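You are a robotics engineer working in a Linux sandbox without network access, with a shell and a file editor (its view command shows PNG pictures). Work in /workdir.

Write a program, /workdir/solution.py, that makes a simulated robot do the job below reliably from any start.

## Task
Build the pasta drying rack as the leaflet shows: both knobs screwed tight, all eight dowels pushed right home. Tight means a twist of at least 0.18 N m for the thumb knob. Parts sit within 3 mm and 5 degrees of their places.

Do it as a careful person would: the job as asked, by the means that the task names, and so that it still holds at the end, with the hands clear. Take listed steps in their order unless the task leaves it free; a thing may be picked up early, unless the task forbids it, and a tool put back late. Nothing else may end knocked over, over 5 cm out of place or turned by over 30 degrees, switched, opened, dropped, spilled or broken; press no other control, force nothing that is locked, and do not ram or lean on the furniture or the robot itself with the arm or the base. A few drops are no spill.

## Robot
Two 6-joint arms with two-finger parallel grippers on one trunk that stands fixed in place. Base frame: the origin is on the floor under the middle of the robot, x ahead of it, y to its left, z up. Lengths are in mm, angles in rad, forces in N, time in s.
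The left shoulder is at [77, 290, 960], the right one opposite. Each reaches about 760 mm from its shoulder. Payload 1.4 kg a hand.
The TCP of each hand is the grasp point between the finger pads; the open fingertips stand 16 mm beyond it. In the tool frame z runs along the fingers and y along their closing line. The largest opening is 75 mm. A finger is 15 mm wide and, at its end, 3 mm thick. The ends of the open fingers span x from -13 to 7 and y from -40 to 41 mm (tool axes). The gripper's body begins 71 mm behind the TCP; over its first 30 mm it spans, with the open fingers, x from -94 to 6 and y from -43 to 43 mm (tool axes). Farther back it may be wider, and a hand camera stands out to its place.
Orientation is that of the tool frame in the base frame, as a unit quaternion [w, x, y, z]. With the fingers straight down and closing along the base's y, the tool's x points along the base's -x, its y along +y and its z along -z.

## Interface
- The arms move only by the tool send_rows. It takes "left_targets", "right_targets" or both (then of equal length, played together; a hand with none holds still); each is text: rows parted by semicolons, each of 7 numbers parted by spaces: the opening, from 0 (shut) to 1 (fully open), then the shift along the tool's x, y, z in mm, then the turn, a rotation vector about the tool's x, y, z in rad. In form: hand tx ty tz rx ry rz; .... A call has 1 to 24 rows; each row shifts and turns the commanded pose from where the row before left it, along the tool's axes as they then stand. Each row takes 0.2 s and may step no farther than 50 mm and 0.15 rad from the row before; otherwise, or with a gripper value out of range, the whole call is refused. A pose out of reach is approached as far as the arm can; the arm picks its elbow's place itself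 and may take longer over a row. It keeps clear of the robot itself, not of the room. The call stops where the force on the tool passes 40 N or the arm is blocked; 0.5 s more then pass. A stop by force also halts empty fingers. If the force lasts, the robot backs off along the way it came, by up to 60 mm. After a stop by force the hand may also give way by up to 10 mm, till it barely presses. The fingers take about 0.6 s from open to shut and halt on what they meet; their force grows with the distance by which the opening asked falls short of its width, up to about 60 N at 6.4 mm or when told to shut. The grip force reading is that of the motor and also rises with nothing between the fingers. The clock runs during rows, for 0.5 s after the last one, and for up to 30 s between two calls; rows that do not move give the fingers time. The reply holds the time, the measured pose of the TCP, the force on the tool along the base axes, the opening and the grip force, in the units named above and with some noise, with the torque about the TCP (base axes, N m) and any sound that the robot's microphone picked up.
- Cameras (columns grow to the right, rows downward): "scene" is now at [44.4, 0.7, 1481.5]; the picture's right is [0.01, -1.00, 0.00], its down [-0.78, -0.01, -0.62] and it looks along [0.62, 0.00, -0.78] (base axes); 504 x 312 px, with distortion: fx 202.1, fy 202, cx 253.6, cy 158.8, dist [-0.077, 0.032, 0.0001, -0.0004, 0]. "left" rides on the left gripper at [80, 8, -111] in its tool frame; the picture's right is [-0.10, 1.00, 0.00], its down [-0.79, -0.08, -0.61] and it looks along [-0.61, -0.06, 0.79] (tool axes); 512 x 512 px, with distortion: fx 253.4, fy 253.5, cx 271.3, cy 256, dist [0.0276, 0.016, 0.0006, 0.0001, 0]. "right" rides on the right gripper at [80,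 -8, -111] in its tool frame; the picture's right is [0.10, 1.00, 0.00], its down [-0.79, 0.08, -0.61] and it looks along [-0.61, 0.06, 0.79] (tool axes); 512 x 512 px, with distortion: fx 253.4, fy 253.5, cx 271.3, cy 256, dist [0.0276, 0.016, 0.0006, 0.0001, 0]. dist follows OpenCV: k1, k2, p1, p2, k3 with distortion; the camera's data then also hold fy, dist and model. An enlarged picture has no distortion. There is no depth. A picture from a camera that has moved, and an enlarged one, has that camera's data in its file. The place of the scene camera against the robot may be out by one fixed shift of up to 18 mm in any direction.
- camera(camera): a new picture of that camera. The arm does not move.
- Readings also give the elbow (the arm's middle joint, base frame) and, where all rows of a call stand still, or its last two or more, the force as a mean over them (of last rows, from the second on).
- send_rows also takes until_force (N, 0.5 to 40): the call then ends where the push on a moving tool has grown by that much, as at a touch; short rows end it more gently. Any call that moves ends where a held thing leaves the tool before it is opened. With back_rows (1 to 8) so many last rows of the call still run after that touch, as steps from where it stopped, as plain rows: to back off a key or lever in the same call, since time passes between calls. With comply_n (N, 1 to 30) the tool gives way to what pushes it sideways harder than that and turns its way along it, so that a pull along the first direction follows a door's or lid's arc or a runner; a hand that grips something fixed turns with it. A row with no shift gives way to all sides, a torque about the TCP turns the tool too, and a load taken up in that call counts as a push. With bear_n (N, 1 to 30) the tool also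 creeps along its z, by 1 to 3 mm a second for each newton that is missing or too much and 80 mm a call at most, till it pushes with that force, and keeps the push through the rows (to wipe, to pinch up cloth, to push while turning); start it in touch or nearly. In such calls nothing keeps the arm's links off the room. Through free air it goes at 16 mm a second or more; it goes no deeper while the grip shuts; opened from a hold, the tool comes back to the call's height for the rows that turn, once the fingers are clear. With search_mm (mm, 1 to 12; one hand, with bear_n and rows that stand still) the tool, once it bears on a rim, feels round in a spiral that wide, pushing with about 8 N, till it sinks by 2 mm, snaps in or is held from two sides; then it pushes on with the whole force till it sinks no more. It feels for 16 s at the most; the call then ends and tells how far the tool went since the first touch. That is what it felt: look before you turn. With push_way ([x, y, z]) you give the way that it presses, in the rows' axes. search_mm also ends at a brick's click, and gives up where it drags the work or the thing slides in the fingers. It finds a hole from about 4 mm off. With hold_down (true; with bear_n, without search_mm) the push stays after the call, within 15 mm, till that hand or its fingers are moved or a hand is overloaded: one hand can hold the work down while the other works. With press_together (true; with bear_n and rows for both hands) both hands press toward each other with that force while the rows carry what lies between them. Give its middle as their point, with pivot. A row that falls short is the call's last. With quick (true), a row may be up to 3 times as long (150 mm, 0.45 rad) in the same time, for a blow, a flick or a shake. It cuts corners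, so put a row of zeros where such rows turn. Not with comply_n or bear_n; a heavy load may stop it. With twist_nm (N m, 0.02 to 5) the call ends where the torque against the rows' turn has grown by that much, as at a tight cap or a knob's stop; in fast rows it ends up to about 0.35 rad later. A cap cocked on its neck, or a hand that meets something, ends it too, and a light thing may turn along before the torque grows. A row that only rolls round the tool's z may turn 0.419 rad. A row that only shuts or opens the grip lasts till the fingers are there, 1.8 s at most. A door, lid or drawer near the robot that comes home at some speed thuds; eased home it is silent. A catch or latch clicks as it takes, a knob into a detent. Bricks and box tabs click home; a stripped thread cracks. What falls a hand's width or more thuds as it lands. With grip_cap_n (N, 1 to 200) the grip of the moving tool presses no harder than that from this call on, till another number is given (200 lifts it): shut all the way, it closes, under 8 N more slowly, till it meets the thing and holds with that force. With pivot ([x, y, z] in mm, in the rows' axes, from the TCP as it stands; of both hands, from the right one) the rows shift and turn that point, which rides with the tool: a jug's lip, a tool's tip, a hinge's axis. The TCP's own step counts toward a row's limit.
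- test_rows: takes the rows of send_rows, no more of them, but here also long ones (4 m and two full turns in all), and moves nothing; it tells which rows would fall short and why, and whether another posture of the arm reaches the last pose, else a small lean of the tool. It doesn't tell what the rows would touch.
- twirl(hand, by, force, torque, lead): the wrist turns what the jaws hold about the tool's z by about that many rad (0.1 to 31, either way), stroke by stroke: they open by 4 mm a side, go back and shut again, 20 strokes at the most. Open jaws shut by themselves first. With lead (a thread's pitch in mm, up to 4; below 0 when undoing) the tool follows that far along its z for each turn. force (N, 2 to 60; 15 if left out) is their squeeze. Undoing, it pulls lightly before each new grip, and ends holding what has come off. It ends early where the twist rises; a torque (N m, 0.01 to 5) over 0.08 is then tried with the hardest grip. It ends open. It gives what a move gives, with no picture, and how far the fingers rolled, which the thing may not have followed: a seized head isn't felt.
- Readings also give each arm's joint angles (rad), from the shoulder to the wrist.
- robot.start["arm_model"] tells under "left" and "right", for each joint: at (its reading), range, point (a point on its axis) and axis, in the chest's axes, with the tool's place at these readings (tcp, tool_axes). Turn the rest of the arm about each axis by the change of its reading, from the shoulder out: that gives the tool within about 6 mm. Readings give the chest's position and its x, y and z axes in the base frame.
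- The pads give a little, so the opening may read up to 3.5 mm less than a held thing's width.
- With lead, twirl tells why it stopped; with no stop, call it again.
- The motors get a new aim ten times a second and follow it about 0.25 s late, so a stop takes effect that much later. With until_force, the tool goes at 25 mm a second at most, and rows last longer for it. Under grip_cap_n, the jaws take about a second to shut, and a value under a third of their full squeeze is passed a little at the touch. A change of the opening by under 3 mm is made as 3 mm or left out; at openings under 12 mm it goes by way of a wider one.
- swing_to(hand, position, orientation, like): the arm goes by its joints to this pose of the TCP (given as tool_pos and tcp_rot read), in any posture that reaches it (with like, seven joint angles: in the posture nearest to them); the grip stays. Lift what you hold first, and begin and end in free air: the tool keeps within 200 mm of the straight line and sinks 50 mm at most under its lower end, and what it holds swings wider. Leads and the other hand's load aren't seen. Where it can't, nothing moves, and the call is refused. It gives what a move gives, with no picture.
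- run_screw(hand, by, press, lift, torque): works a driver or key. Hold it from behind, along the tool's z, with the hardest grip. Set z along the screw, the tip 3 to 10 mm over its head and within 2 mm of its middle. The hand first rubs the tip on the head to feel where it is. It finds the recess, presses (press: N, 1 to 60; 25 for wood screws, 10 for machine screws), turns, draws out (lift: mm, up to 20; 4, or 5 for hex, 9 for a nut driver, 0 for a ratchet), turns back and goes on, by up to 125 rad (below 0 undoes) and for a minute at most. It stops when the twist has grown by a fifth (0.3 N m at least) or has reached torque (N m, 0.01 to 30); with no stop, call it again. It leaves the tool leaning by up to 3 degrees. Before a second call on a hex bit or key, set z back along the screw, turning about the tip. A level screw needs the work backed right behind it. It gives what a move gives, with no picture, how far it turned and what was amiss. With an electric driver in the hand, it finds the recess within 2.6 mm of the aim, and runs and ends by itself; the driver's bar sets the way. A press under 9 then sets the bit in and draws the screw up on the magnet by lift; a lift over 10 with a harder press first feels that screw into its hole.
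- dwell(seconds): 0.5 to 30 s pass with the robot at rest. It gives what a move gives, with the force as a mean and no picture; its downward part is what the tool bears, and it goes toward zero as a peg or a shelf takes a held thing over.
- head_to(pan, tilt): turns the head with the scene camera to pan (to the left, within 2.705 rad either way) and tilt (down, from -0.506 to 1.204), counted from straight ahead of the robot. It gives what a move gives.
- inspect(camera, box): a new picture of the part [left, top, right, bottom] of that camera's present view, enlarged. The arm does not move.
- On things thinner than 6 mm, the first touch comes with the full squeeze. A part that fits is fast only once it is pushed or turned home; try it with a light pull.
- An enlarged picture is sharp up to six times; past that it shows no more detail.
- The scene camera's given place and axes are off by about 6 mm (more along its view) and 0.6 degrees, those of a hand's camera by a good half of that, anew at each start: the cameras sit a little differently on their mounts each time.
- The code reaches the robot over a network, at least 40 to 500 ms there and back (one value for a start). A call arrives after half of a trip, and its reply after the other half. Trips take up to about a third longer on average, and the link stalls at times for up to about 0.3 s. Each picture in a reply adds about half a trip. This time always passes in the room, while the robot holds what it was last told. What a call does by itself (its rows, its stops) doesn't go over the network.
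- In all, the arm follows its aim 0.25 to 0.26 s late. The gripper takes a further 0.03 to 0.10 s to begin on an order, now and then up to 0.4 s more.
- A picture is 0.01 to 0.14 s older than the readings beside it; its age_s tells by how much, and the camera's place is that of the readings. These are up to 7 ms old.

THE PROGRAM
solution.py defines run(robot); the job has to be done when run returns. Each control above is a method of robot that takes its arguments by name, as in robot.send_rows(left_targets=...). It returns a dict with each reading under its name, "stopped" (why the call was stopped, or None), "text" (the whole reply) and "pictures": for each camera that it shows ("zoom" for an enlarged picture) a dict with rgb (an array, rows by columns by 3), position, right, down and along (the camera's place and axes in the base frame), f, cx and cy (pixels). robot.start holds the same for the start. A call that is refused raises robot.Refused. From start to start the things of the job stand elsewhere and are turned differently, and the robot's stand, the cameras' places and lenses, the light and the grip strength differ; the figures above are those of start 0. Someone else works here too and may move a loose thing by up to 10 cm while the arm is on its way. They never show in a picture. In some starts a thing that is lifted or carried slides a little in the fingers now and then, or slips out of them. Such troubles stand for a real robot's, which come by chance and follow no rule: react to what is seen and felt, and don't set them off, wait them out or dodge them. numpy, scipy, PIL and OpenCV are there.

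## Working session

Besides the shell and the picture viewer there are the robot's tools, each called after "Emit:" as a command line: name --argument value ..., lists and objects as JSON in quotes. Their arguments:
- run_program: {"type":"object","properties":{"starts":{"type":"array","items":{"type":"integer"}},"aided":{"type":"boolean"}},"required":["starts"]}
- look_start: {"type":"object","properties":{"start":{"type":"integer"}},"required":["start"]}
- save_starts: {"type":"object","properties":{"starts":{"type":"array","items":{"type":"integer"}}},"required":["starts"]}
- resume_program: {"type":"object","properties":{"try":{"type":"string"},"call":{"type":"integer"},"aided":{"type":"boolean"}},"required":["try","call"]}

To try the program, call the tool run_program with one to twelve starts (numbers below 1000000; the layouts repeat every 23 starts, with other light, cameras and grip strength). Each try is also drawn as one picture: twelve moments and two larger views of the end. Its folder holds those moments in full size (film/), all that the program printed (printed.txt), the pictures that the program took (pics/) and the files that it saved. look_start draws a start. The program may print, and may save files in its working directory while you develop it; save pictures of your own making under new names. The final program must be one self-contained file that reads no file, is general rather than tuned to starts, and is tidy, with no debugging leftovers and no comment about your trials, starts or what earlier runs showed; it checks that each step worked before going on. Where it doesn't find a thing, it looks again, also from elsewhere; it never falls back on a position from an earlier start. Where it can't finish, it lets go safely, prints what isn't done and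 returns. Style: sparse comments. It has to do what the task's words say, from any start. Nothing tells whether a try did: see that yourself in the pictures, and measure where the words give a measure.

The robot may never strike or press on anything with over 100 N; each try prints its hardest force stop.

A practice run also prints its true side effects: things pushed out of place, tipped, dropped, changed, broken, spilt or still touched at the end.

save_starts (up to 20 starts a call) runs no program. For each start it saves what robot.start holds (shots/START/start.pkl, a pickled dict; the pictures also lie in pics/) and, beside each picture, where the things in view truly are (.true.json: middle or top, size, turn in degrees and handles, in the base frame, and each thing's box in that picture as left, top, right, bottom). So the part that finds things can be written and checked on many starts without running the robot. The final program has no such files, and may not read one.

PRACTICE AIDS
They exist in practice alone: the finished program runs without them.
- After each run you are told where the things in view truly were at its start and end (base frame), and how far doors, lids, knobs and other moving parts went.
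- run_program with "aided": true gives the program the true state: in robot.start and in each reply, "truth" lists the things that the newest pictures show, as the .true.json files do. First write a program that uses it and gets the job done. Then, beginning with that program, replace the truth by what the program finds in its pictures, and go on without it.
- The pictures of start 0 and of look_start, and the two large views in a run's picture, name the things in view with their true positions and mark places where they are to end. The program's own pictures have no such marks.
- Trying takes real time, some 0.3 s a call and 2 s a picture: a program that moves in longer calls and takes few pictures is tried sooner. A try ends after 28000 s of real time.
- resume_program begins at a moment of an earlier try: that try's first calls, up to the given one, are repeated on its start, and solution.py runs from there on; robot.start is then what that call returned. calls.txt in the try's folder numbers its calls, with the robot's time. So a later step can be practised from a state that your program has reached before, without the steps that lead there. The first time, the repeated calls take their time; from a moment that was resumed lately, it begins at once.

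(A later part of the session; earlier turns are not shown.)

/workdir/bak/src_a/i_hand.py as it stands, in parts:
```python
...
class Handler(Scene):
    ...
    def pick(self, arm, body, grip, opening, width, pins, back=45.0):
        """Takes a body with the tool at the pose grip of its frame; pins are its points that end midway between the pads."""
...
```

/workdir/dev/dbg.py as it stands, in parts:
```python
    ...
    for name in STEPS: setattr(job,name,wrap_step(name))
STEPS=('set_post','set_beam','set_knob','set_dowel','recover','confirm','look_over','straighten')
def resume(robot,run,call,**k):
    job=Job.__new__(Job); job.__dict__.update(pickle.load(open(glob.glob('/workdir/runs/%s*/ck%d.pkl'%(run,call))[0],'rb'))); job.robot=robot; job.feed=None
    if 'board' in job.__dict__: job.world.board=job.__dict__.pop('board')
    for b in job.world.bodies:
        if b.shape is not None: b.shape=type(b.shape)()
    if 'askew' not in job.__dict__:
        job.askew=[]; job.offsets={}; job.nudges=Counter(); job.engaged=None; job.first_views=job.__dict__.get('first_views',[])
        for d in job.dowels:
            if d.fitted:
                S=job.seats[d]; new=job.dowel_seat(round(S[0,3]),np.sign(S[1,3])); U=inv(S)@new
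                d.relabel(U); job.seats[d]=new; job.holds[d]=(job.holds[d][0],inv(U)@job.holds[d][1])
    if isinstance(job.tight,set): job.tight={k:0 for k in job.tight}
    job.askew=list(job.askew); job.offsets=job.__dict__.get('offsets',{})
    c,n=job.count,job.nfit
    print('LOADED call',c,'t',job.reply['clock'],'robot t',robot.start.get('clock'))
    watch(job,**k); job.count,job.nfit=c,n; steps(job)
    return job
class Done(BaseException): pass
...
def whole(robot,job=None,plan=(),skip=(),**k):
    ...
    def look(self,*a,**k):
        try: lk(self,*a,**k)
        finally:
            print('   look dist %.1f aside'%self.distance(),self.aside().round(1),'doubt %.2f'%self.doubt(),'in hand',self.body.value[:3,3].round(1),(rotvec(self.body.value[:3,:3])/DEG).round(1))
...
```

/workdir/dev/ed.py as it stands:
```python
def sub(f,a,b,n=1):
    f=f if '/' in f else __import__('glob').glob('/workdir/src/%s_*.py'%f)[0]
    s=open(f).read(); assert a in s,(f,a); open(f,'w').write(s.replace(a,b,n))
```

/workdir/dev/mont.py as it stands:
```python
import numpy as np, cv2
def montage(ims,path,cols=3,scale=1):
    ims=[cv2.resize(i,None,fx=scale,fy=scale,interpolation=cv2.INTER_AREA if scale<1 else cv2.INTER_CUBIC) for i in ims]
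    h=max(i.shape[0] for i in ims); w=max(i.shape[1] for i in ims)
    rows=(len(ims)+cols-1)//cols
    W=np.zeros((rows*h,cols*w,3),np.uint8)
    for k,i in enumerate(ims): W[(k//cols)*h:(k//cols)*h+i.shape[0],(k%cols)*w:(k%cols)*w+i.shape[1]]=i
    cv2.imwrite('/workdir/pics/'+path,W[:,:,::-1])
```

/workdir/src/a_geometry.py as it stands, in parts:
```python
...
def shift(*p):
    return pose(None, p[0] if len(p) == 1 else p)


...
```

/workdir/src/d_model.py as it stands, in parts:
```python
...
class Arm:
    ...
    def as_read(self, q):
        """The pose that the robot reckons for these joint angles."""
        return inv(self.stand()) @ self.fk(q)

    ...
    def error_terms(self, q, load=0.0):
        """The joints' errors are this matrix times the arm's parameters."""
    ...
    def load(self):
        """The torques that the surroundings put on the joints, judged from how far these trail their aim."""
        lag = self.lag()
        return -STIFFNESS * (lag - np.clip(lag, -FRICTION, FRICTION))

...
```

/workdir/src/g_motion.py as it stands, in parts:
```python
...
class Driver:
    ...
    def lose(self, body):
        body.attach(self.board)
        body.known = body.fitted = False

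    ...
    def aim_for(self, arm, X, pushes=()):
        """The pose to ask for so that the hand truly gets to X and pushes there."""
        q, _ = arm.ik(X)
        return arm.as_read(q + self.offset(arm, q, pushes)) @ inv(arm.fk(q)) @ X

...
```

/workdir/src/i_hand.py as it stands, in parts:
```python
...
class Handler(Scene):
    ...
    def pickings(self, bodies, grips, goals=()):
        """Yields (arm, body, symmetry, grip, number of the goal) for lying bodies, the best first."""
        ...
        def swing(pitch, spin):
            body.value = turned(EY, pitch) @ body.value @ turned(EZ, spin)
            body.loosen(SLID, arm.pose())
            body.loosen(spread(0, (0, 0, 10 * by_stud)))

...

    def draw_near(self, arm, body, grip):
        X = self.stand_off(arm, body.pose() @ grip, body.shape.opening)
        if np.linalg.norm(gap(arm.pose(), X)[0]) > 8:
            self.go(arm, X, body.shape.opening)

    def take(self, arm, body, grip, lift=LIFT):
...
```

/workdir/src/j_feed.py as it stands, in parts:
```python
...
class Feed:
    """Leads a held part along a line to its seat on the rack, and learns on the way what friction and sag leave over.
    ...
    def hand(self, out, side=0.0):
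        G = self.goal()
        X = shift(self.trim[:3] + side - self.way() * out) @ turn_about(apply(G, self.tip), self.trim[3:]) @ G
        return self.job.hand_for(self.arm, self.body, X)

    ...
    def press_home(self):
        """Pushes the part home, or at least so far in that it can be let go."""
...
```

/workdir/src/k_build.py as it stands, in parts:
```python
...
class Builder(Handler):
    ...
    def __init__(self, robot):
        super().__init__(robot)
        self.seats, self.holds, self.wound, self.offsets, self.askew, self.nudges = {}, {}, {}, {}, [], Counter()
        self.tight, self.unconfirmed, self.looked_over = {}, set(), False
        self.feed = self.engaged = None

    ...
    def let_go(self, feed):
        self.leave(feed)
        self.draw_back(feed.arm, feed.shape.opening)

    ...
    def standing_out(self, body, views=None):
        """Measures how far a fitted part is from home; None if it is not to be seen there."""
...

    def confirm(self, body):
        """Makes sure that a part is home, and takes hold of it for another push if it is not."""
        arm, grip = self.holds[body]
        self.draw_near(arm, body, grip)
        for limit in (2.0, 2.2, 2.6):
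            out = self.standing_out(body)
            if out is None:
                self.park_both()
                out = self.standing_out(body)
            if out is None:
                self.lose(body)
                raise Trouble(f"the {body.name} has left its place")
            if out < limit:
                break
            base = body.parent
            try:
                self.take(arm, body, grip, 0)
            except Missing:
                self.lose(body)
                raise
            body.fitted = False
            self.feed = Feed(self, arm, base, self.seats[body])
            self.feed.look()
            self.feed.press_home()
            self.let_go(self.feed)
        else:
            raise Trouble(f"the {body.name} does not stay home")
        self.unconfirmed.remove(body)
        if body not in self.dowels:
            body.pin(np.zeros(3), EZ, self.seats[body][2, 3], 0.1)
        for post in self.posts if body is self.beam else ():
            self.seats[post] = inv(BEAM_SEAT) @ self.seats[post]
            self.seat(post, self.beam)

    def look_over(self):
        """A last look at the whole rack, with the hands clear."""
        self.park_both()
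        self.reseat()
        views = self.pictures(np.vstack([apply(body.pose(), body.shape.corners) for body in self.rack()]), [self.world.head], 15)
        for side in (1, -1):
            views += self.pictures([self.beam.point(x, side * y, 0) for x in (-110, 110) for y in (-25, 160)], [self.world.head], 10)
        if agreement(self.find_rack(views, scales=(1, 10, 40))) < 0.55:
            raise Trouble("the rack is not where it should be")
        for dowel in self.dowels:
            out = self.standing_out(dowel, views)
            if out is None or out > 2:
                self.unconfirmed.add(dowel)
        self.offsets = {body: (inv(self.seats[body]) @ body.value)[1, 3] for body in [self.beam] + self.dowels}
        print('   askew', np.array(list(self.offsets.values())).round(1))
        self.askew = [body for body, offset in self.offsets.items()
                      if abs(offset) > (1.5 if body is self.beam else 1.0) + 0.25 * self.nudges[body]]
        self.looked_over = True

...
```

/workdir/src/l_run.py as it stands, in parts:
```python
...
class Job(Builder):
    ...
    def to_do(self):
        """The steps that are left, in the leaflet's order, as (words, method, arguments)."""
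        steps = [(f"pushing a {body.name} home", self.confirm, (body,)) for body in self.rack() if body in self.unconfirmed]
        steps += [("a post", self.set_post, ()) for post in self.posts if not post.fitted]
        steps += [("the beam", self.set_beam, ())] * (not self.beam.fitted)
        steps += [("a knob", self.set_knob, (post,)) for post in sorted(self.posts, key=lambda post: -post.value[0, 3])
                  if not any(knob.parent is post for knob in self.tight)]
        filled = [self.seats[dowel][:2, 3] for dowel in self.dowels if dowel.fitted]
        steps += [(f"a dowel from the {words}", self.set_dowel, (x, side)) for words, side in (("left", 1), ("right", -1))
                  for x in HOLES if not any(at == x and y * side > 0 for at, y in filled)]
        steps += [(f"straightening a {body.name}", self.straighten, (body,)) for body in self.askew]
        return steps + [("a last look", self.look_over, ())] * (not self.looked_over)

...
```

View /workdir/pics/m.png

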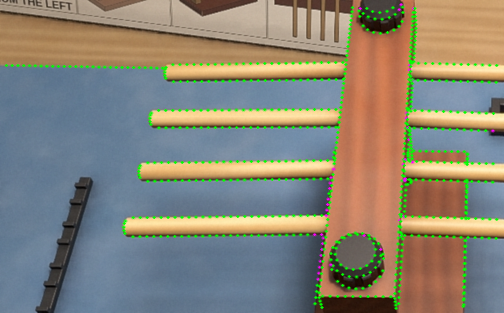

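```bash
cd /workdir; cat > /tmp/e.py <<'EOF'
from ed import sub
sub('k','''            if out < limit:
                break
            base = body.parent
            try:
                self.take(arm, body, grip, 0)
            except Missing:
                self.lose(body)
                raise
            body.fitted = False
            self.feed = Feed(self, arm, base, self.seats[body])
            self.feed.look()
            self.feed.press_home()
            self.let_go(self.feed)
        else:''','''            if out < limit:
                break
            self.push_again(body)
        else:''')
sub('k','''    def confirm(self, body):
        """Makes sure that a part is home, and takes hold of it for another push if it is not."""
        arm, grip = self.holds[body]
        self.draw_near(arm, body, grip)
''','''    def push_again(self, body):
        (arm, grip), base = self.holds[body], body.parent
        self.proud.discard(body)
        self.nudges[body] += 1
        if body in self.dowels and (pick := next(self.pickings([body], DOWEL_GRIPS), None)):
            arm, grip = pick[0], pick[2] @ pick[3]
        try:
            self.take(arm, body, grip, 0)
        except Missing:
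            self.lose(body)
            raise
        body.fitted = False
        self.feed = Feed(self, arm, base, self.seats[body])
        self.feed.look()
        self.feed.press_home()
        self.let_go(self.feed)

    def confirm(self, body):
        """Makes sure that a part is home, and pushes it again if it is not."""
        self.draw_near(body, *self.holds[body])
''')
sub('i','def draw_near(self, arm, body, grip):','def draw_near(self, body, arm, grip):')
sub('k','''        for dowel in self.dowels:
            out = self.standing_out(dowel, views)
            if out is None or out > 2:
                self.unconfirmed.add(dowel)
''','''        outs = {dowel: self.standing_out(dowel, views) for dowel in self.dowels}
        self.unconfirmed |= {dowel for dowel, out in outs.items() if out is None or out > 2}
        for side in (1, -1):
            row = {dowel: out for dowel, out in outs.items() if self.seats[dowel][1, 3] * side > 0 and dowel not in self.unconfirmed}
            self.proud |= {dowel for dowel, out in row.items() if out > min(row.values()) + 1.2 + 0.3 * self.nudges[dowel]}
''')
sub('k','''        self.tight, self.unconfirmed, self.looked_over = {}, set(), False
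''','''        self.tight, self.unconfirmed, self.proud, self.looked_over = {}, set(), set(), False
''')
sub('l','''        steps += [(f"straightening a''','''        steps += [("pushing a dowel home", self.push_again, (dowel,)) for dowel in self.dowels if dowel in self.proud]
        steps += [(f"straightening a''')
sub('/workdir/dev/dbg.py',"STEPS=('set_post',","STEPS=('push_again','set_post',")
sub('/workdir/dev/dbg.py',"    job.askew=list(job.askew);","    job.proud=job.__dict__.get('proud',set()); job.askew=list(job.askew);")
EOF
cd dev; python3 - < /tmp/e.py; cd ..; python3 - <<'EOF'
import glob,re,numpy as np
S=[]
for f in sorted(glob.glob('runs/05[3-9]*/log.txt')+glob.glob('runs/06*/log.txt')):
    step=None
    for l in open(f):
        if l.startswith('STEP'): step=l.split()[1]; cur=[]
        m=re.match(r'   standing out dowel (\S+) (\S+) (\S+)',l)
        if m and step=='look_over':
            cur.append(float(m[1]))
            if len(cur)==8: S.append((f[5:17],round(np.ptp(cur[:4]),2),round(np.ptp(cur[4:]),2)))
print(S)
EOF
cat > solution.py <<'EOF'
import sys; sys.path.insert(0,'/workdir/dev')
from dbg import *
def run(robot):
    whole(robot,job=lambda: resume(robot,'067_start466',1732))
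EOF
```

```text
[('064_start462', np.float64(0.17), np.float64(0.29)), ('064_start462', np.float64(0.2), np.float64(0.26)), ('064_start464', np.float64(0.11), np.float64(0.68)), ('064_start464', np.float64(0.18), np.float64(0.67)), ('064_start467', np.float64(0.06), np.float64(0.51)), ('064_start467', np.float64(0.11), np.float64(0.93)), ('064_start472', np.float64(0.11), np.float64(0.89)), ('064_start472', np.float64(0.32), np.float64(0.44)), ('064_start473', np.float64(0.22), np.float64(0.6)), ('064_start473', np.float64(0.17), np.float64(0.72)), ('064_start474', np.float64(0.17), np.float64(0.11)), ('064_start474', np.float64(0.26), np.float64(0.25)), ('064_start475', np.float64(0.14), np.float64(0.53)), ('064_start475', np.float64(0.82), np.float64(0.47)), ('064_start475', np.float64(0.1), np.float64(0.48)), ('064_start475', np.float64(0.06), np.float64(0.6)), ('064_start479', np.float64(0.16), np.float64(0.54)), ('064_start479', np.float64(0.18), np.float64(0.45)), ('064_start479', np.float64(0.16), np.float64(0.46)), ('064_start480', np.float64(0.26), np.float64(1.14)), ('064_start480', np.float64(0.32), np.float64(0.97)), ('066_start468', np.float64(0.33), np.float64(0.33)), ('066_start468', np.float64(0.5), np.float64(0.3)), ('067_start466', np.float64(1.61), np.float64(0.77)), ('067_start466', np.float64(1.78), np.float64(0.19))]
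```

Emit:
resume_program --try "067_start466" --call 1732 --aided true

```text
start 466: the program ran to its end; ended at 1879 s after 34 calls; force stops 0; side effects: none; picture: runs/069_start466/film.png
truly, at the start (base frame, mm): pasta rack foot middle [466.0, 126.0, 762.0], turned 106.0 degrees; pasta rack post middle [580.0, -44.0, 864.0], turned -91.0 degrees; pasta rack post middle [578.0, -124.0, 864.0], turned -91.0 degrees; pasta rack beam middle [469.0, 266.0, 767.0], turned 92.0 degrees; drying dowel middle [372.0, 390.0, 766.0], turned 179.0 degrees; drying dowel middle [412.0, 389.0, 766.0], turned 179.0 degrees; drying dowel middle [452.0, 389.0, 766.0], turned 179.0 degrees; drying dowel middle [492.0, 388.0, 766.0], turned 179.0 degrees; drying dowel middle [362.0, -210.0, 766.0], turned 179.0 degrees; drying dowel middle [402.0, -211.0, 766.0], turned 179.0 degrees; drying dowel middle [442.0, -211.0, 766.0], turned 179.0 degrees; drying dowel middle [482.0, -212.0, 766.0], turned 179.0 degrees; thumb knob middle [524.0, -63.0, 760.0], turned -65.0 degrees; thumb knob middle [341.0, -67.0, 760.0], turned 37.0 degrees; blue work board middle [482.0, 88.0, 754.0], turned -91.0 degrees
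truly, at the end (base frame, mm): pasta rack foot middle [408.0, 57.0, 762.0], turned 89.0 degrees; pasta rack post middle [507.0, 56.0, 866.0], turned -92.0 degrees; pasta rack post middle [308.0, 58.0, 866.0], turned -93.0 degrees; pasta rack beam middle [407.0, 56.0, 957.0], turned 89.0 degrees; drying dowel middle [471.0, 133.0, 954.0], turned 174.0 degrees; drying dowel middle [429.0, 133.0, 955.0], turned -1.0 degrees; drying dowel middle [387.0, 134.0, 955.0], turned 178.0 degrees; drying dowel middle [345.0, 134.0, 954.0], turned 174.0 degrees; drying dowel middle [471.0, -21.0, 955.0], turned 92.0 degrees; drying dowel middle [428.0, -21.0, 955.0], turned 92.0 degrees; drying dowel middle [386.0, -21.0, 955.0], turned 92.0 degrees; drying dowel middle [344.0, -20.0, 955.0], turned 92.0 degrees; thumb knob middle [308.0, 58.0, 980.0], turned 164.0 degrees; thumb knob middle [507.0, 56.0, 980.0], turned -169.0 degrees; yellow t-shirt middle [610.0, -497.0, 772.0], its own corners (two of the hem, then the upper outer ends) [[615.0, -576.0, 741.0], [606.0, -504.0, 741.0], [709.0, -448.0, 741.0], [534.0, -552.0, 741.0]], the middle of its top edge [633.0, -413.0, 745.0], 20% lying open; checked towel middle [625.0, 620.0, 764.0], its own corners [[522.0, 706.0, 745.0], [599.0, 626.0, 741.0], [743.0, 628.0, 741.0], [659.0, 512.0, 742.0]], 16% lying open
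The rack is built; the knobs took 0.35 and 0.42 N m.
FINISHED call 1765 t 1869.7
FINISHED truth lean [-1. -1.] knobs z [980.0, 980.0] side [0.1 0.2 0.1 0.1 1.8 0.8 0.8 0.8] out [ 1.  0.  1.  0. -1. -0.  0. -0.] z [-3. -2. -2. -3. -2. -2. -2. -2.]
```

```bash
cd /workdir; python3 dev/build.py; wc solution.py; awk 'length>130{print FILENAME": "FNR": "length}' solution.py | wc -l; awk 'length>136{print FNR": "$0}' solution.py; python3 -m pyflakes solution.py 2>&1 | head; grep -n "print(" solution.py; cat dev/build.py
```

```text
2724 lines; ['print("The rack is built; the knobs took", " and ".join(f"{twist:.2f}" for twist in self.tight.values()), "N m.")', 'print("Not done: straightening a", " and a ".join(crooked))', 'print("While standing down:", trouble)', 'print(f"Stopped because {trouble}. Not done: {\', \'.join(left) or \'moving the hands clear\'}.")']
  2723  16494 133557 solution.py
19
799:             self.cached = {"terms": self.error_terms(self.q, self.load()), "rest": inv(self.as_read(self.q)) @ self.read_pose, "version": None}
1942:             swings = [lambda p=pitch, s=spin: swing(p, s) for pitch in (0, 14, -14, 28, -28, 42, -42) for spin in (0, 30, -30)[:1 + 2 * by_stud]]
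2592:             self.grip(arm, opening, [self.aim_for(arm, shift(trim + EZ * 4 * (k > 1)) @ hand(yaws[k])) for k in range(len(yaws) - 1)[::-1]])
python3.13: No module named pyflakes
2700:        print("The rack is built; the knobs took", " and ".join(f"{twist:.2f}" for twist in self.tight.values()), "N m.")
2702:            print("Not done: straightening a", " and a ".join(crooked))
2711:                print("While standing down:", trouble)
2722:        print(f"Stopped because {trouble}. Not done: {', '.join(left) or 'moving the hands clear'}.")
import glob,re,sys,ast
DOC='''"""Builds the pasta drying rack: two posts, the beam, two knobs, then four dowels from each side."""\n'''
out=[]
for f in sorted(glob.glob('/workdir/src/[a-z]_*.py')):
    s=open(f).read()
    s=re.sub(r'^from [a-z]_\w+ import \*\n','',s,flags=re.M)
    s=re.sub(r"^ *print\('(   |TROUBLE).*\n",'',s,flags=re.M)
    out.append(s.strip('\n'))
s=DOC+'\n\n\n'.join(out)+'\n'
ast.parse(s)
open(sys.argv[1] if len(sys.argv)>1 else '/workdir/solution.py','w').write(s)
print(len(s.split('\n')),'lines;',[l.strip() for l in s.split('\n') if 'print(' in l])
```

```bash
cd /workdir; cat > /tmp/e.py <<'EOF'
from ed import sub
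sub('d','''            self.cached = {"terms": self.error_terms(self.q, self.load()), "rest": inv(self.as_read(self.q)) @ self.read_pose, "version": None}
''','''            self.cached = {"terms": self.error_terms(self.q, self.load()), "version": None,
                           "rest": inv(self.as_read(self.q)) @ self.read_pose}
''')
sub('i','''            swings = [lambda p=pitch, s=spin: swing(p, s) for pitch in (0, 14, -14, 28, -28, 42, -42) for spin in (0, 30, -30)[:1 + 2 * by_stud]]
''','''            spins = (0, 30, -30) if by_stud else (0,)
            swings = [lambda p=pitch, s=spin: swing(p, s) for pitch in (0, 14, -14, 28, -28, 42, -42) for spin in spins]
''')
sub('k','''            self.grip(arm, opening, [self.aim_for(arm, shift(trim + EZ * 4 * (k > 1)) @ hand(yaws[k])) for k in range(len(yaws) - 1)[::-1]])
''','''            way_back = [shift(trim + EZ * 4 * (k > 1)) @ hand(yaws[k]) for k in range(len(yaws) - 1)[::-1]]
            self.grip(arm, opening, [self.aim_for(arm, X) for X in way_back])
''')
EOF
cd dev; python3 - < /tmp/e.py; cd ..; python3 dev/build.py >/dev/null; cp solution.py bak/solution_070.py; cp -r src bak/src_070
```

```text
(no output)
```

Emit:
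run_program --starts '[483,484,485,486,487,488,489,490,491,492,493,494]'

```text
start 483: the program ran to its end; ended at 1437 s after 1304 calls; force stops 0; side effects: none; picture: runs/070_start483/film.png
truly, at the start (base frame, mm): pasta rack foot middle [495.0, 1.0, 762.0], turned -88.0 degrees; pasta rack post middle [683.0, -113.0, 864.0], turned -90.0 degrees; pasta rack post middle [683.0, -193.0, 864.0], turned -90.0 degrees; pasta rack beam middle [471.0, 155.0, 767.0], turned 78.0 degrees; drying dowel middle [464.0, 315.0, 766.0], turned -179.0 degrees; drying dowel middle [504.0, 315.0, 766.0], turned -179.0 degrees; drying dowel middle [544.0, 316.0, 766.0], turned -179.0 degrees; drying dowel middle [584.0, 316.0, 766.0], turned -179.0 degrees; drying dowel middle [469.0, -285.0, 766.0], turned -180.0 degrees; drying dowel middle [509.0, -285.0, 766.0], turned -180.0 degrees; drying dowel middle [549.0, -284.0, 766.0], turned -180.0 degrees; drying dowel middle [589.0, -284.0, 766.0], turned -180.0 degrees; thumb knob middle [621.0, -136.0, 760.0], turned -23.0 degrees; thumb knob middle [432.0, -150.0, 760.0], turned -31.0 degrees
truly, at the end (base frame, mm): pasta rack foot middle [494.0, 1.0, 762.0], turned -88.0 degrees; pasta rack post middle [394.0, -3.0, 866.0], turned -90.0 degrees; pasta rack post middle [593.0, 5.0, 866.0], turned -89.0 degrees; pasta rack beam middle [493.0, 0.0, 957.0], turned 92.0 degrees; drying dowel middle [554.0, 80.0, 955.0], turned 180.0 degrees; drying dowel middle [511.0, 78.0, 955.0], turned -179.0 degrees; drying dowel middle [469.0, 77.0, 955.0], turned 177.0 degrees; drying dowel middle [427.0, 75.0, 955.0], turned 178.0 degrees; drying dowel middle [560.0, -74.0, 955.0], turned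 6.0 degrees; drying dowel middle [517.0, -76.0, 955.0], turned 7.0 degrees; drying dowel middle [476.0, -78.0, 955.0], turned 72.0 degrees; drying dowel middle [434.0, -80.0, 955.0], turned 95.0 degrees; thumb knob middle [394.0, -3.0, 980.0], turned -179.0 degrees; thumb knob middle [593.0, 5.0, 980.0], turned -146.0 degrees
The rack is built; the knobs took 0.33 and 0.34 N m.

start 484: the program ran to its end; ended at 1432 s after 1245 calls; force stops 0; side effects: none; picture: runs/070_start484/film.png
truly, at the start (base frame, mm): pasta rack foot middle [526.0, 108.0, 762.0], turned -90.0 degrees; pasta rack post middle [606.0, -22.0, 864.0], turned -90.0 degrees; pasta rack post middle [606.0, -102.0, 864.0], turned -90.0 degrees; pasta rack beam middle [525.0, 263.0, 767.0], turned -90.0 degrees; drying dowel middle [390.0, 408.0, 766.0], turned -180.0 degrees; drying dowel middle [430.0, 408.0, 766.0], turned -180.0 degrees; drying dowel middle [470.0, 408.0, 766.0], turned -180.0 degrees; drying dowel middle [510.0, 408.0, 766.0], turned -180.0 degrees; drying dowel middle [391.0, -192.0, 766.0], turned -180.0 degrees; drying dowel middle [431.0, -192.0, 766.0], turned -180.0 degrees; drying dowel middle [471.0, -192.0, 766.0], turned -180.0 degrees; drying dowel middle [511.0, -192.0, 766.0], turned -180.0 degrees; thumb knob middle [542.0, -51.0, 760.0], turned -103.0 degrees; thumb knob middle [386.0, 14.0, 760.0], turned -91.0 degrees; blue work board middle [506.0, 108.0, 754.0], turned -90.0 degrees; yellow t-shirt middle [610.0, -447.0, 772.0], its own corners (two of the hem, then the upper outer ends) [[615.0, -526.0, 741.0], [606.0, -454.0, 741.0], [709.0, -398.0, 741.0], [534.0, -502.0, 741.0]], the middle of its top edge [633.0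, -363.0, 745.0], 20% lying open
truly, at the end (base frame, mm): pasta rack foot middle [431.0, 128.0, 762.0], turned -88.0 degrees; pasta rack post middle [531.0, 132.0, 866.0], turned -90.0 degrees; pasta rack post middle [331.0, 125.0, 866.0], turned -90.0 degrees; pasta rack beam middle [431.0, 128.0, 957.0], turned -88.0 degrees; drying dowel middle [492.0, 208.0, 954.0], turned 176.0 degrees; drying dowel middle [449.0, 206.0, 954.0], turned 177.0 degrees; drying dowel middle [408.0, 205.0, 955.0], turned 176.0 degrees; drying dowel middle [367.0, 204.0, 955.0], turned 176.0 degrees; drying dowel middle [496.0, 53.0, 955.0], turned 4.0 degrees; drying dowel middle [454.0, 52.0, 955.0], turned 7.0 degrees; drying dowel middle [412.0, 51.0, 955.0], turned 7.0 degrees; drying dowel middle [370.0, 49.0, 955.0], turned 94.0 degrees; thumb knob middle [331.0, 125.0, 980.0], turned 145.0 degrees; thumb knob middle [531.0, 132.0, 980.0], turned 90.0 degrees; yellow t-shirt middle [610.0, -447.0, 772.0], its own corners (two of the hem, then the upper outer ends) [[615.0, -526.0, 741.0], [606.0, -454.0, 741.0], [709.0, -398.0, 741.0], [534.0, -502.0, 741.0]], the middle of its top edge [633.0, -363.0, 745.0], 20% lying open
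The rack is built; the knobs took 0.39 and 0.38 N m.

start 485: the program ran to its end; ended at 812 s after 756 calls; force stops 0; side effects: none; picture: runs/070_start485/film.png
truly, at the start (base frame, mm): pasta rack foot middle [517.0, 82.0, 762.0], turned -89.0 degrees; pasta rack post middle [599.0, -47.0, 864.0], turned -89.0 degrees; pasta rack post middle [600.0, -127.0, 864.0], turned -89.0 degrees; pasta rack beam middle [475.0, 221.0, 767.0], turned 103.0 degrees; drying dowel middle [377.0, 380.0, 766.0], turned -179.0 degrees; drying dowel middle [417.0, 380.0, 766.0], turned -179.0 degrees; drying dowel middle [457.0, 381.0, 766.0], turned -179.0 degrees; drying dowel middle [497.0, 382.0, 766.0], turned -179.0 degrees; drying dowel middle [387.0, -220.0, 766.0], turned -179.0 degrees; drying dowel middle [427.0, -220.0, 766.0], turned -179.0 degrees; drying dowel middle [467.0, -219.0, 766.0], turned -179.0 degrees; drying dowel middle [507.0, -218.0, 766.0], turned -179.0 degrees; thumb knob middle [531.0, -36.0, 760.0], turned -146.0 degrees; thumb knob middle [349.0, -90.0, 760.0], turned -6.0 degrees; blue work board middle [497.0, 82.0, 754.0], turned -89.0 degrees
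truly, at the end (base frame, mm): pasta rack foot middle [416.0, 76.0, 762.0], turned -90.0 degrees; pasta rack post middle [516.0, 76.0, 866.0], turned -92.0 degrees; pasta rack post middle [316.0, 76.0, 866.0], turned -90.0 degrees; pasta rack beam middle [416.0, 77.0, 957.0], turned 90.0 degrees; drying dowel middle [377.0, 380.0, 766.0], turned -179.0 degrees; drying dowel middle [417.0, 380.0, 766.0], turned -179.0 degrees; drying dowel middle [457.0, 381.0, 766.0], turned -179.0 degrees; drying dowel middle [497.0, 382.0, 766.0], turned -179.0 degrees; drying dowel middle [387.0, -220.0, 766.0], turned -179.0 degrees; drying dowel middle [427.0, -220.0, 766.0], turned -179.0 degrees; drying dowel middle [467.0, -219.0, 766.0], turned -179.0 degrees; drying dowel middle [507.0, -218.0, 766.0], turned -179.0 degrees; thumb knob middle [443.0, -87.0, 760.0], turned -95.0 degrees; thumb knob middle [516.0, 76.0, 980.0], turned -82.0 degrees; yellow t-shirt middle [610.0, -497.0, 772.0], its own corners (two of the hem, then the upper outer ends) [[615.0, -576.0, 741.0], [606.0, -504.0, 741.0], [709.0, -448.0, 741.0], [534.0, -552.0, 741.0]], the middle of its top edge [633.0, -413.0, 745.0], 20% lying open
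Stopped because the left arm did not arrive: out of reach. Not done: a knob, a dowel from the left, a dowel from the left, a dowel from the left, a dowel from the left, a dowel from the right, a dowel from the right, a dowel from the right, a dowel from the right, a last look.

start 486: the program ran to its end; ended at 1972 s after 1290 calls; force stops 0; side effects: none; picture: runs/070_start486/film.png
truly, at the start (base frame, mm): pasta rack foot middle [479.0, 9.0, 762.0], turned 91.0 degrees; pasta rack post middle [528.0, -114.0, 864.0], turned -91.0 degrees; pasta rack post middle [527.0, -194.0, 864.0], turned -91.0 degrees; pasta rack beam middle [473.0, 132.0, 767.0], turned -83.0 degrees; drying dowel middle [320.0, 319.0, 766.0], turned 179.0 degrees; drying dowel middle [360.0, 318.0, 766.0], turned 179.0 degrees; drying dowel middle [400.0, 318.0, 766.0], turned 179.0 degrees; drying dowel middle [440.0, 317.0, 766.0], turned 179.0 degrees; drying dowel middle [311.0, -281.0, 766.0], turned 179.0 degrees; drying dowel middle [351.0, -282.0, 766.0], turned 179.0 degrees; drying dowel middle [391.0, -282.0, 766.0], turned 179.0 degrees; drying dowel middle [431.0, -283.0, 766.0], turned 179.0 degrees; thumb knob middle [453.0, -104.0, 760.0], turned 93.0 degrees; thumb knob middle [218.0, -111.0, 748.0], turned -69.0 degrees; blue work board middle [430.0, 17.0, 754.0], turned -91.0 degrees
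truly, at the end (base frame, mm): pasta rack foot middle [421.0, 2.0, 762.0], turned 89.0 degrees; pasta rack post middle [321.0, 4.0, 866.0], turned -3.0 degrees; pasta rack post middle [520.0, 0.0, 866.0], turned -93.0 degrees; pasta rack beam middle [420.0, 2.0, 957.0], turned -91.0 degrees; drying dowel middle [484.0, 79.0, 954.0], turned 174.0 degrees; drying dowel middle [442.0, 79.0, 954.0], turned 174.0 degrees; drying dowel middle [401.0, 80.0, 954.0], turned 173.0 degrees; drying dowel middle [358.0, 80.0, 954.0], turned 175.0 degrees; drying dowel middle [483.0, -76.0, 955.0], turned 70.0 degrees; drying dowel middle [440.0, -75.0, 955.0], turned 87.0 degrees; drying dowel middle [398.0, -75.0, 954.0], turned 91.0 degrees; drying dowel middle [357.0, -74.0, 955.0], turned 91.0 degrees; thumb knob middle [520.0, 0.0, 980.0], turned -47.0 degrees; thumb knob middle [321.0, 4.0, 980.0], turned 75.0 degrees; yellow t-shirt middle [560.0, -547.0, 772.0], its own corners (two of the hem, then the upper outer ends) [[565.0, -626.0, 741.0], [556.0, -554.0, 741.0], [659.0, -498.0, 741.0], [484.0, -602.0, 741.0]], the middle of its top edge [583.0, -463.0, 745.0], 20% lying open; checked towel middle [575.0, 570.0, 764.0], its own corners [[472.0, 656.0, 745.0], [549.0, 576.0, 741.0], [693.0, 578.0, 741.0], [609.0, 462.0, 742.0]], 16% lying open
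The rack is built; the knobs took 0.33 and 0.37 N m.

start 487: the program ran to its end; ended at 1438 s after 1266 calls; force stops 0; side effects: none; picture: runs/070_start487/film.png
truly, at the start (base frame, mm): pasta rack foot middle [519.0, 50.0, 762.0], turned -82.0 degrees; pasta rack post middle [645.0, -110.0, 864.0], turned -91.0 degrees; pasta rack post middle [644.0, -190.0, 864.0], turned -91.0 degrees; pasta rack beam middle [569.0, 176.0, 767.0], turned -91.0 degrees; drying dowel middle [436.0, 323.0, 766.0], turned 179.0 degrees; drying dowel middle [476.0, 322.0, 766.0], turned 179.0 degrees; drying dowel middle [516.0, 321.0, 766.0], turned 179.0 degrees; drying dowel middle [556.0, 321.0, 766.0], turned 179.0 degrees; drying dowel middle [428.0, -277.0, 766.0], turned 179.0 degrees; drying dowel middle [468.0, -278.0, 766.0], turned 179.0 degrees; drying dowel middle [508.0, -278.0, 766.0], turned 179.0 degrees; drying dowel middle [548.0, -279.0, 766.0], turned 179.0 degrees; thumb knob middle [570.0, -139.0, 760.0], turned -84.0 degrees; thumb knob middle [447.0, -125.0, 760.0], turned 82.0 degrees; blue work board middle [547.0, 21.0, 754.0], turned -91.0 degrees; yellow t-shirt middle [660.0, -547.0, 772.0], its own corners (two of the hem, then the upper outer ends) [[665.0, -626.0, 741.0], [656.0, -554.0, 741.0], [759.0, -498.0, 741.0], [584.0, -602.0, 741.0]], the middle of its top edge [683.0, -463.0, 745.0], 20% lying open
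truly, at the end (base frame, mm): pasta rack foot middle [459.0, 16.0, 762.0], turned -87.0 degrees; pasta rack post middle [559.0, 20.0, 866.0], turned -89.0 degrees; pasta rack post middle [359.0, 11.0, 866.0], turned -90.0 degrees; pasta rack beam middle [458.0, 15.0, 957.0], turned -88.0 degrees; drying dowel middle [518.0, 95.0, 955.0], turned -180.0 degrees; drying dowel middle [476.0, 93.0, 955.0], turned 177.0 degrees; drying dowel middle [434.0, 92.0, 955.0], turned 177.0 degrees; drying dowel middle [392.0, 90.0, 955.0], turned 177.0 degrees; drying dowel middle [525.0, -59.0, 955.0], turned 8.0 degrees; drying dowel middle [482.0, -61.0, 955.0], turned 78.0 degrees; drying dowel middle [441.0, -63.0, 955.0], turned 20.0 degrees; drying dowel middle [399.0, -65.0, 955.0], turned 95.0 degrees; thumb knob middle [359.0, 11.0, 980.0], turned 140.0 degrees; thumb knob middle [559.0, 20.0, 980.0], turned -54.0 degrees
The rack is built; the knobs took 0.39 and 0.33 N m.

start 488: the program ran to its end; ended at 1387 s after 1251 calls; force stops 0; side effects: none; picture: runs/070_start488/film.png
truly, at the start (base frame, mm): pasta rack foot middle [458.0, 6.0, 762.0], turned -90.0 degrees; pasta rack post middle [537.0, -125.0, 864.0], turned -90.0 degrees; pasta rack post middle [537.0, -205.0, 864.0], turned -90.0 degrees; pasta rack beam middle [328.0, 109.0, 767.0], turned 91.0 degrees; drying dowel middle [326.0, 307.0, 766.0], turned 180.0 degrees; drying dowel middle [366.0, 307.0, 766.0], turned 180.0 degrees; drying dowel middle [406.0, 307.0, 766.0], turned 180.0 degrees; drying dowel middle [446.0, 306.0, 766.0], turned 180.0 degrees; drying dowel middle [321.0, -293.0, 766.0], turned 180.0 degrees; drying dowel middle [361.0, -293.0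, 766.0], turned 180.0 degrees; drying dowel middle [401.0, -293.0, 766.0], turned 180.0 degrees; drying dowel middle [441.0, -294.0, 766.0], turned 180.0 degrees; thumb knob middle [485.0, -128.0, 760.0], turned -44.0 degrees; thumb knob middle [351.0, -100.0, 760.0], turned -19.0 degrees; blue work board middle [438.0, 6.0, 754.0], turned -90.0 degrees
truly, at the end (base frame, mm): pasta rack foot middle [420.0, 5.0, 762.0], turned -90.0 degrees; pasta rack post middle [320.0, 5.0, 866.0], turned -2.0 degrees; pasta rack post middle [520.0, 6.0, 866.0], turned -91.0 degrees; pasta rack beam middle [420.0, 5.0, 957.0], turned 91.0 degrees; drying dowel middle [483.0, 83.0, 955.0], turned 175.0 degrees; drying dowel middle [440.0, 83.0, 955.0], turned 175.0 degrees; drying dowel middle [397.0, 82.0, 955.0], turned 176.0 degrees; drying dowel middle [356.0, 82.0, 955.0], turned 96.0 degrees; drying dowel middle [483.0, -72.0, 955.0], turned 5.0 degrees; drying dowel middle [442.0, -72.0, 955.0], turned 88.0 degrees; drying dowel middle [399.0, -72.0, 955.0], turned 6.0 degrees; drying dowel middle [357.0, -73.0, 955.0], turned 10.0 degrees; thumb knob middle [320.0, 5.0, 980.0], turned -150.0 degrees; thumb knob middle [520.0, 6.0, 980.0], turned 153.0 degrees; yellow t-shirt middle [561.0, -547.0, 772.0], its own corners (two of the hem, then the upper outer ends) [[565.0, -626.0, 741.0], [557.0, -554.0, 741.0], [659.0, -498.0, 741.0], [484.0, -602.0, 741.0]], the middle of its top edge [583.0, -463.0, 745.0], 20% lying open; checked towel middle [574.0, 571.0, 764.0], its own corners [[472.0, 657.0, 745.0], [549.0, 577.0, 741.0], [692.0, 579.0, 741.0], [608.0, 462.0, 742.0]], 16% lying open
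The rack is built; the knobs took 0.42 and 0.34 N m.

start 489: the program ran to its end; ended at 1546 s after 1206 calls; force stops 0; side effects: none; picture: runs/070_start489/film.png
truly, at the start (base frame, mm): pasta rack foot middle [466.0, 126.0, 762.0], turned 106.0 degrees; pasta rack post middle [580.0, -44.0, 864.0], turned -91.0 degrees; pasta rack post middle [578.0, -124.0, 864.0], turned -91.0 degrees; pasta rack beam middle [469.0, 266.0, 767.0], turned 92.0 degrees; drying dowel middle [372.0, 390.0, 766.0], turned 179.0 degrees; drying dowel middle [412.0, 389.0, 766.0], turned 179.0 degrees; drying dowel middle [452.0, 389.0, 766.0], turned 179.0 degrees; drying dowel middle [492.0, 388.0, 766.0], turned 179.0 degrees; drying dowel middle [362.0, -210.0, 766.0], turned 179.0 degrees; drying dowel middle [402.0, -211.0, 766.0], turned 179.0 degrees; drying dowel middle [442.0, -211.0, 766.0], turned 179.0 degrees; drying dowel middle [482.0, -212.0, 766.0], turned 179.0 degrees; thumb knob middle [524.0, -63.0, 760.0], turned -65.0 degrees; thumb knob middle [341.0, -67.0, 760.0], turned 37.0 degrees; blue work board middle [482.0, 88.0, 754.0], turned -91.0 degrees; yellow t-shirt middle [610.0, -497.0, 772.0], its own corners (two of the hem, then the upper outer ends) [[615.0, -576.0, 741.0], [606.0, -504.0, 741.0], [709.0, -448.0, 741.0], [534.0, -552.0, 741.0]], the middle of its top edge [633.0, -413.0, 745.0], 20% lying open
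truly, at the end (base frame, mm): pasta rack foot middle [400.0, 53.0, 762.0], turned 88.0 degrees; pasta rack post middle [500.0, 50.0, 866.0], turned -93.0 degrees; pasta rack post middle [300.0, 56.0, 866.0], turned -94.0 degrees; pasta rack beam middle [399.0, 53.0, 957.0], turned 89.0 degrees; drying dowel middle [465.0, 129.0, 954.0], turned 173.0 degrees; drying dowel middle [422.0, 130.0, 955.0], turned 174.0 degrees; drying dowel middle [380.0, 131.0, 955.0], turned 173.0 degrees; drying dowel middle [339.0, 132.0, 955.0], turned 173.0 degrees; drying dowel middle [460.0, -26.0, 955.0], turned 3.0 degrees; drying dowel middle [419.0, -25.0, 955.0], turned 91.0 degrees; drying dowel middle [377.0, -24.0, 955.0], turned 91.0 degrees; drying dowel middle [336.0, -23.0, 955.0], turned 31.0 degrees; thumb knob middle [300.0, 56.0, 980.0], turned 179.0 degrees; thumb knob middle [500.0, 50.0, 980.0], turned -172.0 degrees; yellow t-shirt middle [610.0, -497.0, 772.0], its own corners (two of the hem, then the upper outer ends) [[615.0, -576.0, 741.0], [606.0, -504.0, 741.0], [709.0, -448.0, 741.0], [534.0, -552.0, 741.0]], the middle of its top edge [633.0, -413.0, 745.0], 20% lying open; checked towel middle [625.0, 620.0, 764.0], its own corners [[522.0, 706.0, 745.0], [599.0, 626.0, 741.0], [743.0, 628.0, 741.0], [659.0, 512.0, 742.0]], 16% lying open
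The rack is built; the knobs took 0.41 and 0.34 N m.

start 490: the program ran to its end; ended at 1913 s after 1217 calls; force stops 0; side effects: none; picture: runs/070_start490/film.png
truly, at the start (base frame, mm): pasta rack foot middle [460.0, 38.0, 762.0], turned -90.0 degrees; pasta rack post middle [541.0, -91.0, 864.0], turned -90.0 degrees; pasta rack post middle [541.0, -171.0, 864.0], turned -90.0 degrees; pasta rack beam middle [459.0, 193.0, 767.0], turned -90.0 degrees; drying dowel middle [323.0, 337.0, 766.0], turned -180.0 degrees; drying dowel middle [363.0, 338.0, 766.0], turned -180.0 degrees; drying dowel middle [403.0, 338.0, 766.0], turned -180.0 degrees; drying dowel middle [443.0, 338.0, 766.0], turned -180.0 degrees; drying dowel middle [327.0, -263.0, 766.0], turned -180.0 degrees; drying dowel middle [367.0, -262.0, 766.0], turned -180.0 degrees; drying dowel middle [407.0, -262.0, 766.0], turned -180.0 degrees; drying dowel middle [447.0, -262.0, 766.0], turned -180.0 degrees; thumb knob middle [445.0, -124.0, 760.0], turned 164.0 degrees; thumb knob middle [303.0, -111.0, 760.0], turned -24.0 degrees; blue work board middle [440.0, 38.0, 754.0], turned -90.0 degrees; checked towel middle [574.0, 571.0, 764.0], its own corners [[472.0, 657.0, 745.0], [549.0, 577.0, 741.0], [692.0, 579.0, 741.0], [608.0, 462.0, 742.0]], 16% lying open
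truly, at the end (base frame, mm): pasta rack foot middle [411.0, 28.0, 762.0], turned -91.0 degrees; pasta rack post middle [311.0, 29.0, 866.0], turned -2.0 degrees; pasta rack post middle [510.0, 27.0, 866.0], turned -92.0 degrees; pasta rack beam middle [411.0, 28.0, 957.0], turned -90.0 degrees; drying dowel middle [475.0, 105.0, 954.0], turned 174.0 degrees; drying dowel middle [432.0, 105.0, 955.0], turned 175.0 degrees; drying dowel middle [389.0, 106.0, 954.0], turned 175.0 degrees; drying dowel middle [347.0, 106.0, 955.0], turned 175.0 degrees; drying dowel middle [473.0, -50.0, 955.0], turned 57.0 degrees; drying dowel middle [431.0, -49.0, 955.0], turned 92.0 degrees; drying dowel middle [390.0, -49.0, 955.0], turned 92.0 degrees; drying dowel middle [348.0, -49.0, 955.0], turned 92.0 degrees; thumb knob middle [311.0, 29.0, 980.0], turned 66.0 degrees; thumb knob middle [510.0, 27.0, 980.0], turned 122.0 degrees; yellow t-shirt middle [561.0, -547.0, 772.0], its own corners (two of the hem, then the upper outer ends) [[565.0, -626.0, 741.0], [557.0, -554.0, 741.0], [659.0, -498.0, 741.0], [484.0, -602.0, 741.0]], the middle of its top edge [583.0, -463.0, 745.0], 20% lying open; checked towel middle [574.0, 571.0, 764.0], its own corners [[472.0, 657.0, 745.0], [549.0, 577.0, 741.0], [692.0, 579.0, 741.0], [608.0, 462.0, 742.0]], 16% lying open
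The rack is built; the knobs took 0.36 and 0.40 N m.

start 491: the program ran to its end; ended at 1671 s after 1268 calls; force stops 0; side effects: none; picture: runs/070_start491/film.png
truly, at the start (base frame, mm): pasta rack foot middle [436.0, 90.0, 762.0], turned 80.0 degrees; pasta rack post middle [592.0, -51.0, 864.0], turned -89.0 degrees; pasta rack post middle [594.0, -131.0, 864.0], turned -89.0 degrees; pasta rack beam middle [505.0, 232.0, 767.0], turned -89.0 degrees; drying dowel middle [366.0, 374.0, 766.0], turned -179.0 degrees; drying dowel middle [406.0, 375.0, 766.0], turned -179.0 degrees; drying dowel middle [446.0, 376.0, 766.0], turned -179.0 degrees; drying dowel middle [486.0, 377.0, 766.0], turned -179.0 degrees; drying dowel middle [381.0, -226.0, 766.0], turned -179.0 degrees; drying dowel middle [421.0, -225.0, 766.0], turned -179.0 degrees; drying dowel middle [461.0, -224.0, 766.0], turned -179.0 degrees; drying dowel middle [501.0, -223.0, 766.0], turned -179.0 degrees; thumb knob middle [483.0, -98.0, 760.0], turned -112.0 degrees; thumb knob middle [347.0, -65.0, 760.0], turned 54.0 degrees; blue work board middle [489.0, 77.0, 754.0], turned -89.0 degrees
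truly, at the end (base frame, mm): pasta rack foot middle [417.0, 58.0, 762.0], turned 88.0 degrees; pasta rack post middle [516.0, 54.0, 866.0], turned -94.0 degrees; pasta rack post middle [317.0, 63.0, 866.0], turned -93.0 degrees; pasta rack beam middle [417.0, 58.0, 957.0], turned -93.0 degrees; drying dowel middle [484.0, 133.0, 954.0], turned 172.0 degrees; drying dowel middle [441.0, 135.0, 955.0], turned 124.0 degrees; drying dowel middle [400.0, 137.0, 955.0], turned 171.0 degrees; drying dowel middle [358.0, 139.0, 955.0], turned 171.0 degrees; drying dowel middle [476.0, -22.0, 955.0], turned 2.0 degrees; drying dowel middle [434.0, -20.0, 955.0], turned 2.0 degrees; drying dowel middle [392.0, -18.0, 955.0], turned 90.0 degrees; drying dowel middle [350.0, -16.0, 955.0], turned 166.0 degrees; thumb knob middle [317.0, 63.0, 980.0], turned 168.0 degrees; thumb knob middle [516.0, 54.0, 980.0], turned -137.0 degrees; yellow t-shirt middle [610.0, -497.0, 772.0], its own corners (two of the hem, then the upper outer ends) [[615.0, -576.0, 741.0], [606.0, -504.0, 741.0], [709.0, -448.0, 741.0], [534.0, -552.0, 741.0]], the middle of its top edge [633.0, -413.0, 745.0], 20% lying open; checked towel middle [625.0, 620.0, 764.0], its own corners [[522.0, 706.0, 745.0], [599.0, 626.0, 741.0], [743.0, 628.0, 741.0], [659.0, 512.0, 742.0]], 16% lying open
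The rack is built; the knobs took 0.38 and 0.39 N m.

start 492: the program ran to its end; ended at 1514 s after 1291 calls; force stops 0; side effects: none; picture: runs/070_start492/film.png
truly, at the start (base frame, mm): pasta rack foot middle [554.0, 34.0, 762.0], turned 106.0 degrees; pasta rack post middle [653.0, -115.0, 864.0], turned -90.0 degrees; pasta rack post middle [652.0, -195.0, 864.0], turned -90.0 degrees; pasta rack beam middle [545.0, 196.0, 767.0], turned -91.0 degrees; drying dowel middle [438.0, 315.0, 766.0], turned 180.0 degrees; drying dowel middle [478.0, 315.0, 766.0], turned 180.0 degrees; drying dowel middle [518.0, 315.0, 766.0], turned 180.0 degrees; drying dowel middle [558.0, 315.0, 766.0], turned 180.0 degrees; drying dowel middle [437.0, -285.0, 766.0], turned 180.0 degrees; drying dowel middle [477.0, -285.0, 766.0], turned 180.0 degrees; drying dowel middle [517.0, -285.0, 766.0], turned 180.0 degrees; drying dowel middle [557.0, -285.0, 766.0], turned 180.0 degrees; thumb knob middle [543.0, -125.0, 760.0], turned -90.0 degrees; thumb knob middle [378.0, -83.0, 755.0], turned 94.0 degrees; blue work board middle [553.0, 15.0, 754.0], turned -90.0 degrees
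truly, at the end (base frame, mm): pasta rack foot middle [463.0, 17.0, 762.0], turned 78.0 degrees; pasta rack post middle [561.0, -4.0, 866.0], turned -104.0 degrees; pasta rack post middle [365.0, 37.0, 866.0], turned -104.0 degrees; pasta rack beam middle [462.0, 17.0, 957.0], turned -102.0 degrees; drying dowel middle [540.0, 80.0, 955.0], turned 166.0 degrees; drying dowel middle [498.0, 89.0, 955.0], turned 164.0 degrees; drying dowel middle [459.0, 97.0, 955.0], turned 162.0 degrees; drying dowel middle [417.0, 106.0, 955.0], turned 163.0 degrees; drying dowel middle [508.0, -71.0, 955.0], turned -7.0 degrees; drying dowel middle [467.0, -63.0, 955.0], turned 76.0 degrees; drying dowel middle [426.0, -54.0, 955.0], turned -6.0 degrees; drying dowel middle [385.0, -45.0, 955.0], turned 76.0 degrees; thumb knob middle [365.0, 37.0, 980.0], turned 141.0 degrees; thumb knob middle [561.0, -4.0, 980.0], turned -128.0 degrees
The rack is built; the knobs took 0.34 and 0.34 N m.

start 493: the program ran to its end; ended at 1644 s after 1364 calls; force stops 2, the hardest at 40 N; side effects: none; picture: runs/070_start493/film.png
truly, at the start (base frame, mm): pasta rack foot middle [558.0, -25.0, 762.0], turned -88.0 degrees; pasta rack post middle [642.0, -153.0, 864.0], turned -88.0 degrees; pasta rack post middle [644.0, -233.0, 864.0], turned -88.0 degrees; pasta rack beam middle [499.0, 114.0, 767.0], turned 93.0 degrees; drying dowel middle [414.0, 270.0, 766.0], turned -178.0 degrees; drying dowel middle [454.0, 272.0, 766.0], turned -178.0 degrees; drying dowel middle [494.0, 273.0, 766.0], turned -178.0 degrees; drying dowel middle [534.0, 274.0, 766.0], turned -178.0 degrees; drying dowel middle [432.0, -329.0, 766.0], turned -178.0 degrees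; drying dowel middle [472.0, -328.0, 766.0], turned -178.0 degrees; drying dowel middle [512.0, -327.0, 766.0], turned -178.0 degrees; drying dowel middle [552.0, -326.0, 766.0], turned -178.0 degrees; thumb knob middle [553.0, -131.0, 760.0], turned 80.0 degrees; thumb knob middle [373.0, -111.0, 757.0], turned -97.0 degrees
truly, at the end (base frame, mm): pasta rack foot middle [458.0, -14.0, 762.0], turned -91.0 degrees; pasta rack post middle [558.0, -16.0, 866.0], turned -93.0 degrees; pasta rack post middle [358.0, -11.0, 866.0], turned -93.0 degrees; pasta rack beam middle [458.0, -14.0, 957.0], turned 89.0 degrees; drying dowel middle [522.0, 62.0, 955.0], turned 177.0 degrees; drying dowel middle [482.0, 62.0, 955.0], turned 172.0 degrees; drying dowel middle [439.0, 63.0, 955.0], turned 98.0 degrees; drying dowel middle [396.0, 64.0, 955.0], turned 91.0 degrees; drying dowel middle [519.0, -93.0, 955.0], turned 4.0 degrees; drying dowel middle [476.0, -92.0, 955.0], turned 3.0 degrees; drying dowel middle [434.0, -91.0, 955.0], turned 3.0 degrees; drying dowel middle [392.0, -90.0, 955.0], turned 3.0 degrees; thumb knob middle [358.0, -11.0, 980.0], turned -61.0 degrees; thumb knob middle [558.0, -16.0, 980.0], turned 12.0 degrees
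The rack is built; the knobs took 0.37 and 0.33 N m.

start 494: the program ran to its end; ended at 1485 s after 1283 calls; force stops 0; side effects: none; picture: runs/070_start494/film.png
truly, at the start (base frame, mm): pasta rack foot middle [569.0, -42.0, 762.0], turned -91.0 degrees; pasta rack post middle [647.0, -173.0, 864.0], turned -91.0 degrees; pasta rack post middle [646.0, -253.0, 864.0], turned -91.0 degrees; pasta rack beam middle [571.0, 113.0, 767.0], turned -91.0 degrees; drying dowel middle [438.0, 260.0, 766.0], turned 179.0 degrees; drying dowel middle [478.0, 260.0, 766.0], turned 179.0 degrees; drying dowel middle [518.0, 259.0, 766.0], turned 179.0 degrees; drying dowel middle [558.0, 259.0, 766.0], turned 179.0 degrees; drying dowel middle [429.0, -340.0, 766.0], turned 179.0 degrees; drying dowel middle [469.0, -340.0, 766.0], turned 179.0 degrees; drying dowel middle [509.0, -341.0, 766.0], turned 179.0 degrees; drying dowel middle [549.0, -341.0, 766.0], turned 179.0 degrees; thumb knob middle [552.0, -162.0, 760.0], turned 15.0 degrees; thumb knob middle [396.0, -127.0, 760.0], turned -130.0 degrees; blue work board middle [549.0, -41.0, 754.0], turned -91.0 degrees
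truly, at the end (base frame, mm): pasta rack foot middle [474.0, -27.0, 762.0], turned -96.0 degrees; pasta rack post middle [574.0, -37.0, 866.0], turned -98.0 degrees; pasta rack post middle [375.0, -16.0, 866.0], turned -98.0 degrees; pasta rack beam middle [474.0, -27.0, 957.0], turned -96.0 degrees; drying dowel middle [545.0, 43.0, 955.0], turned 171.0 degrees; drying dowel middle [503.0, 48.0, 955.0], turned 169.0 degrees; drying dowel middle [461.0, 52.0, 955.0], turned 169.0 degrees; drying dowel middle [420.0, 57.0, 955.0], turned 86.0 degrees; drying dowel middle [528.0, -110.0, 955.0], turned -1.0 degrees; drying dowel middle [485.0, -106.0, 955.0], turned -2.0 degrees; drying dowel middle [444.0, -101.0, 955.0], turned -2.0 degrees; drying dowel middle [403.0, -97.0, 955.0], turned -1.0 degrees; thumb knob middle [375.0, -16.0, 980.0], turned -120.0 degrees; thumb knob middle [574.0, -37.0, 980.0], turned 94.0 degrees
The rack is built; the knobs took 0.37 and 0.36 N m.
```

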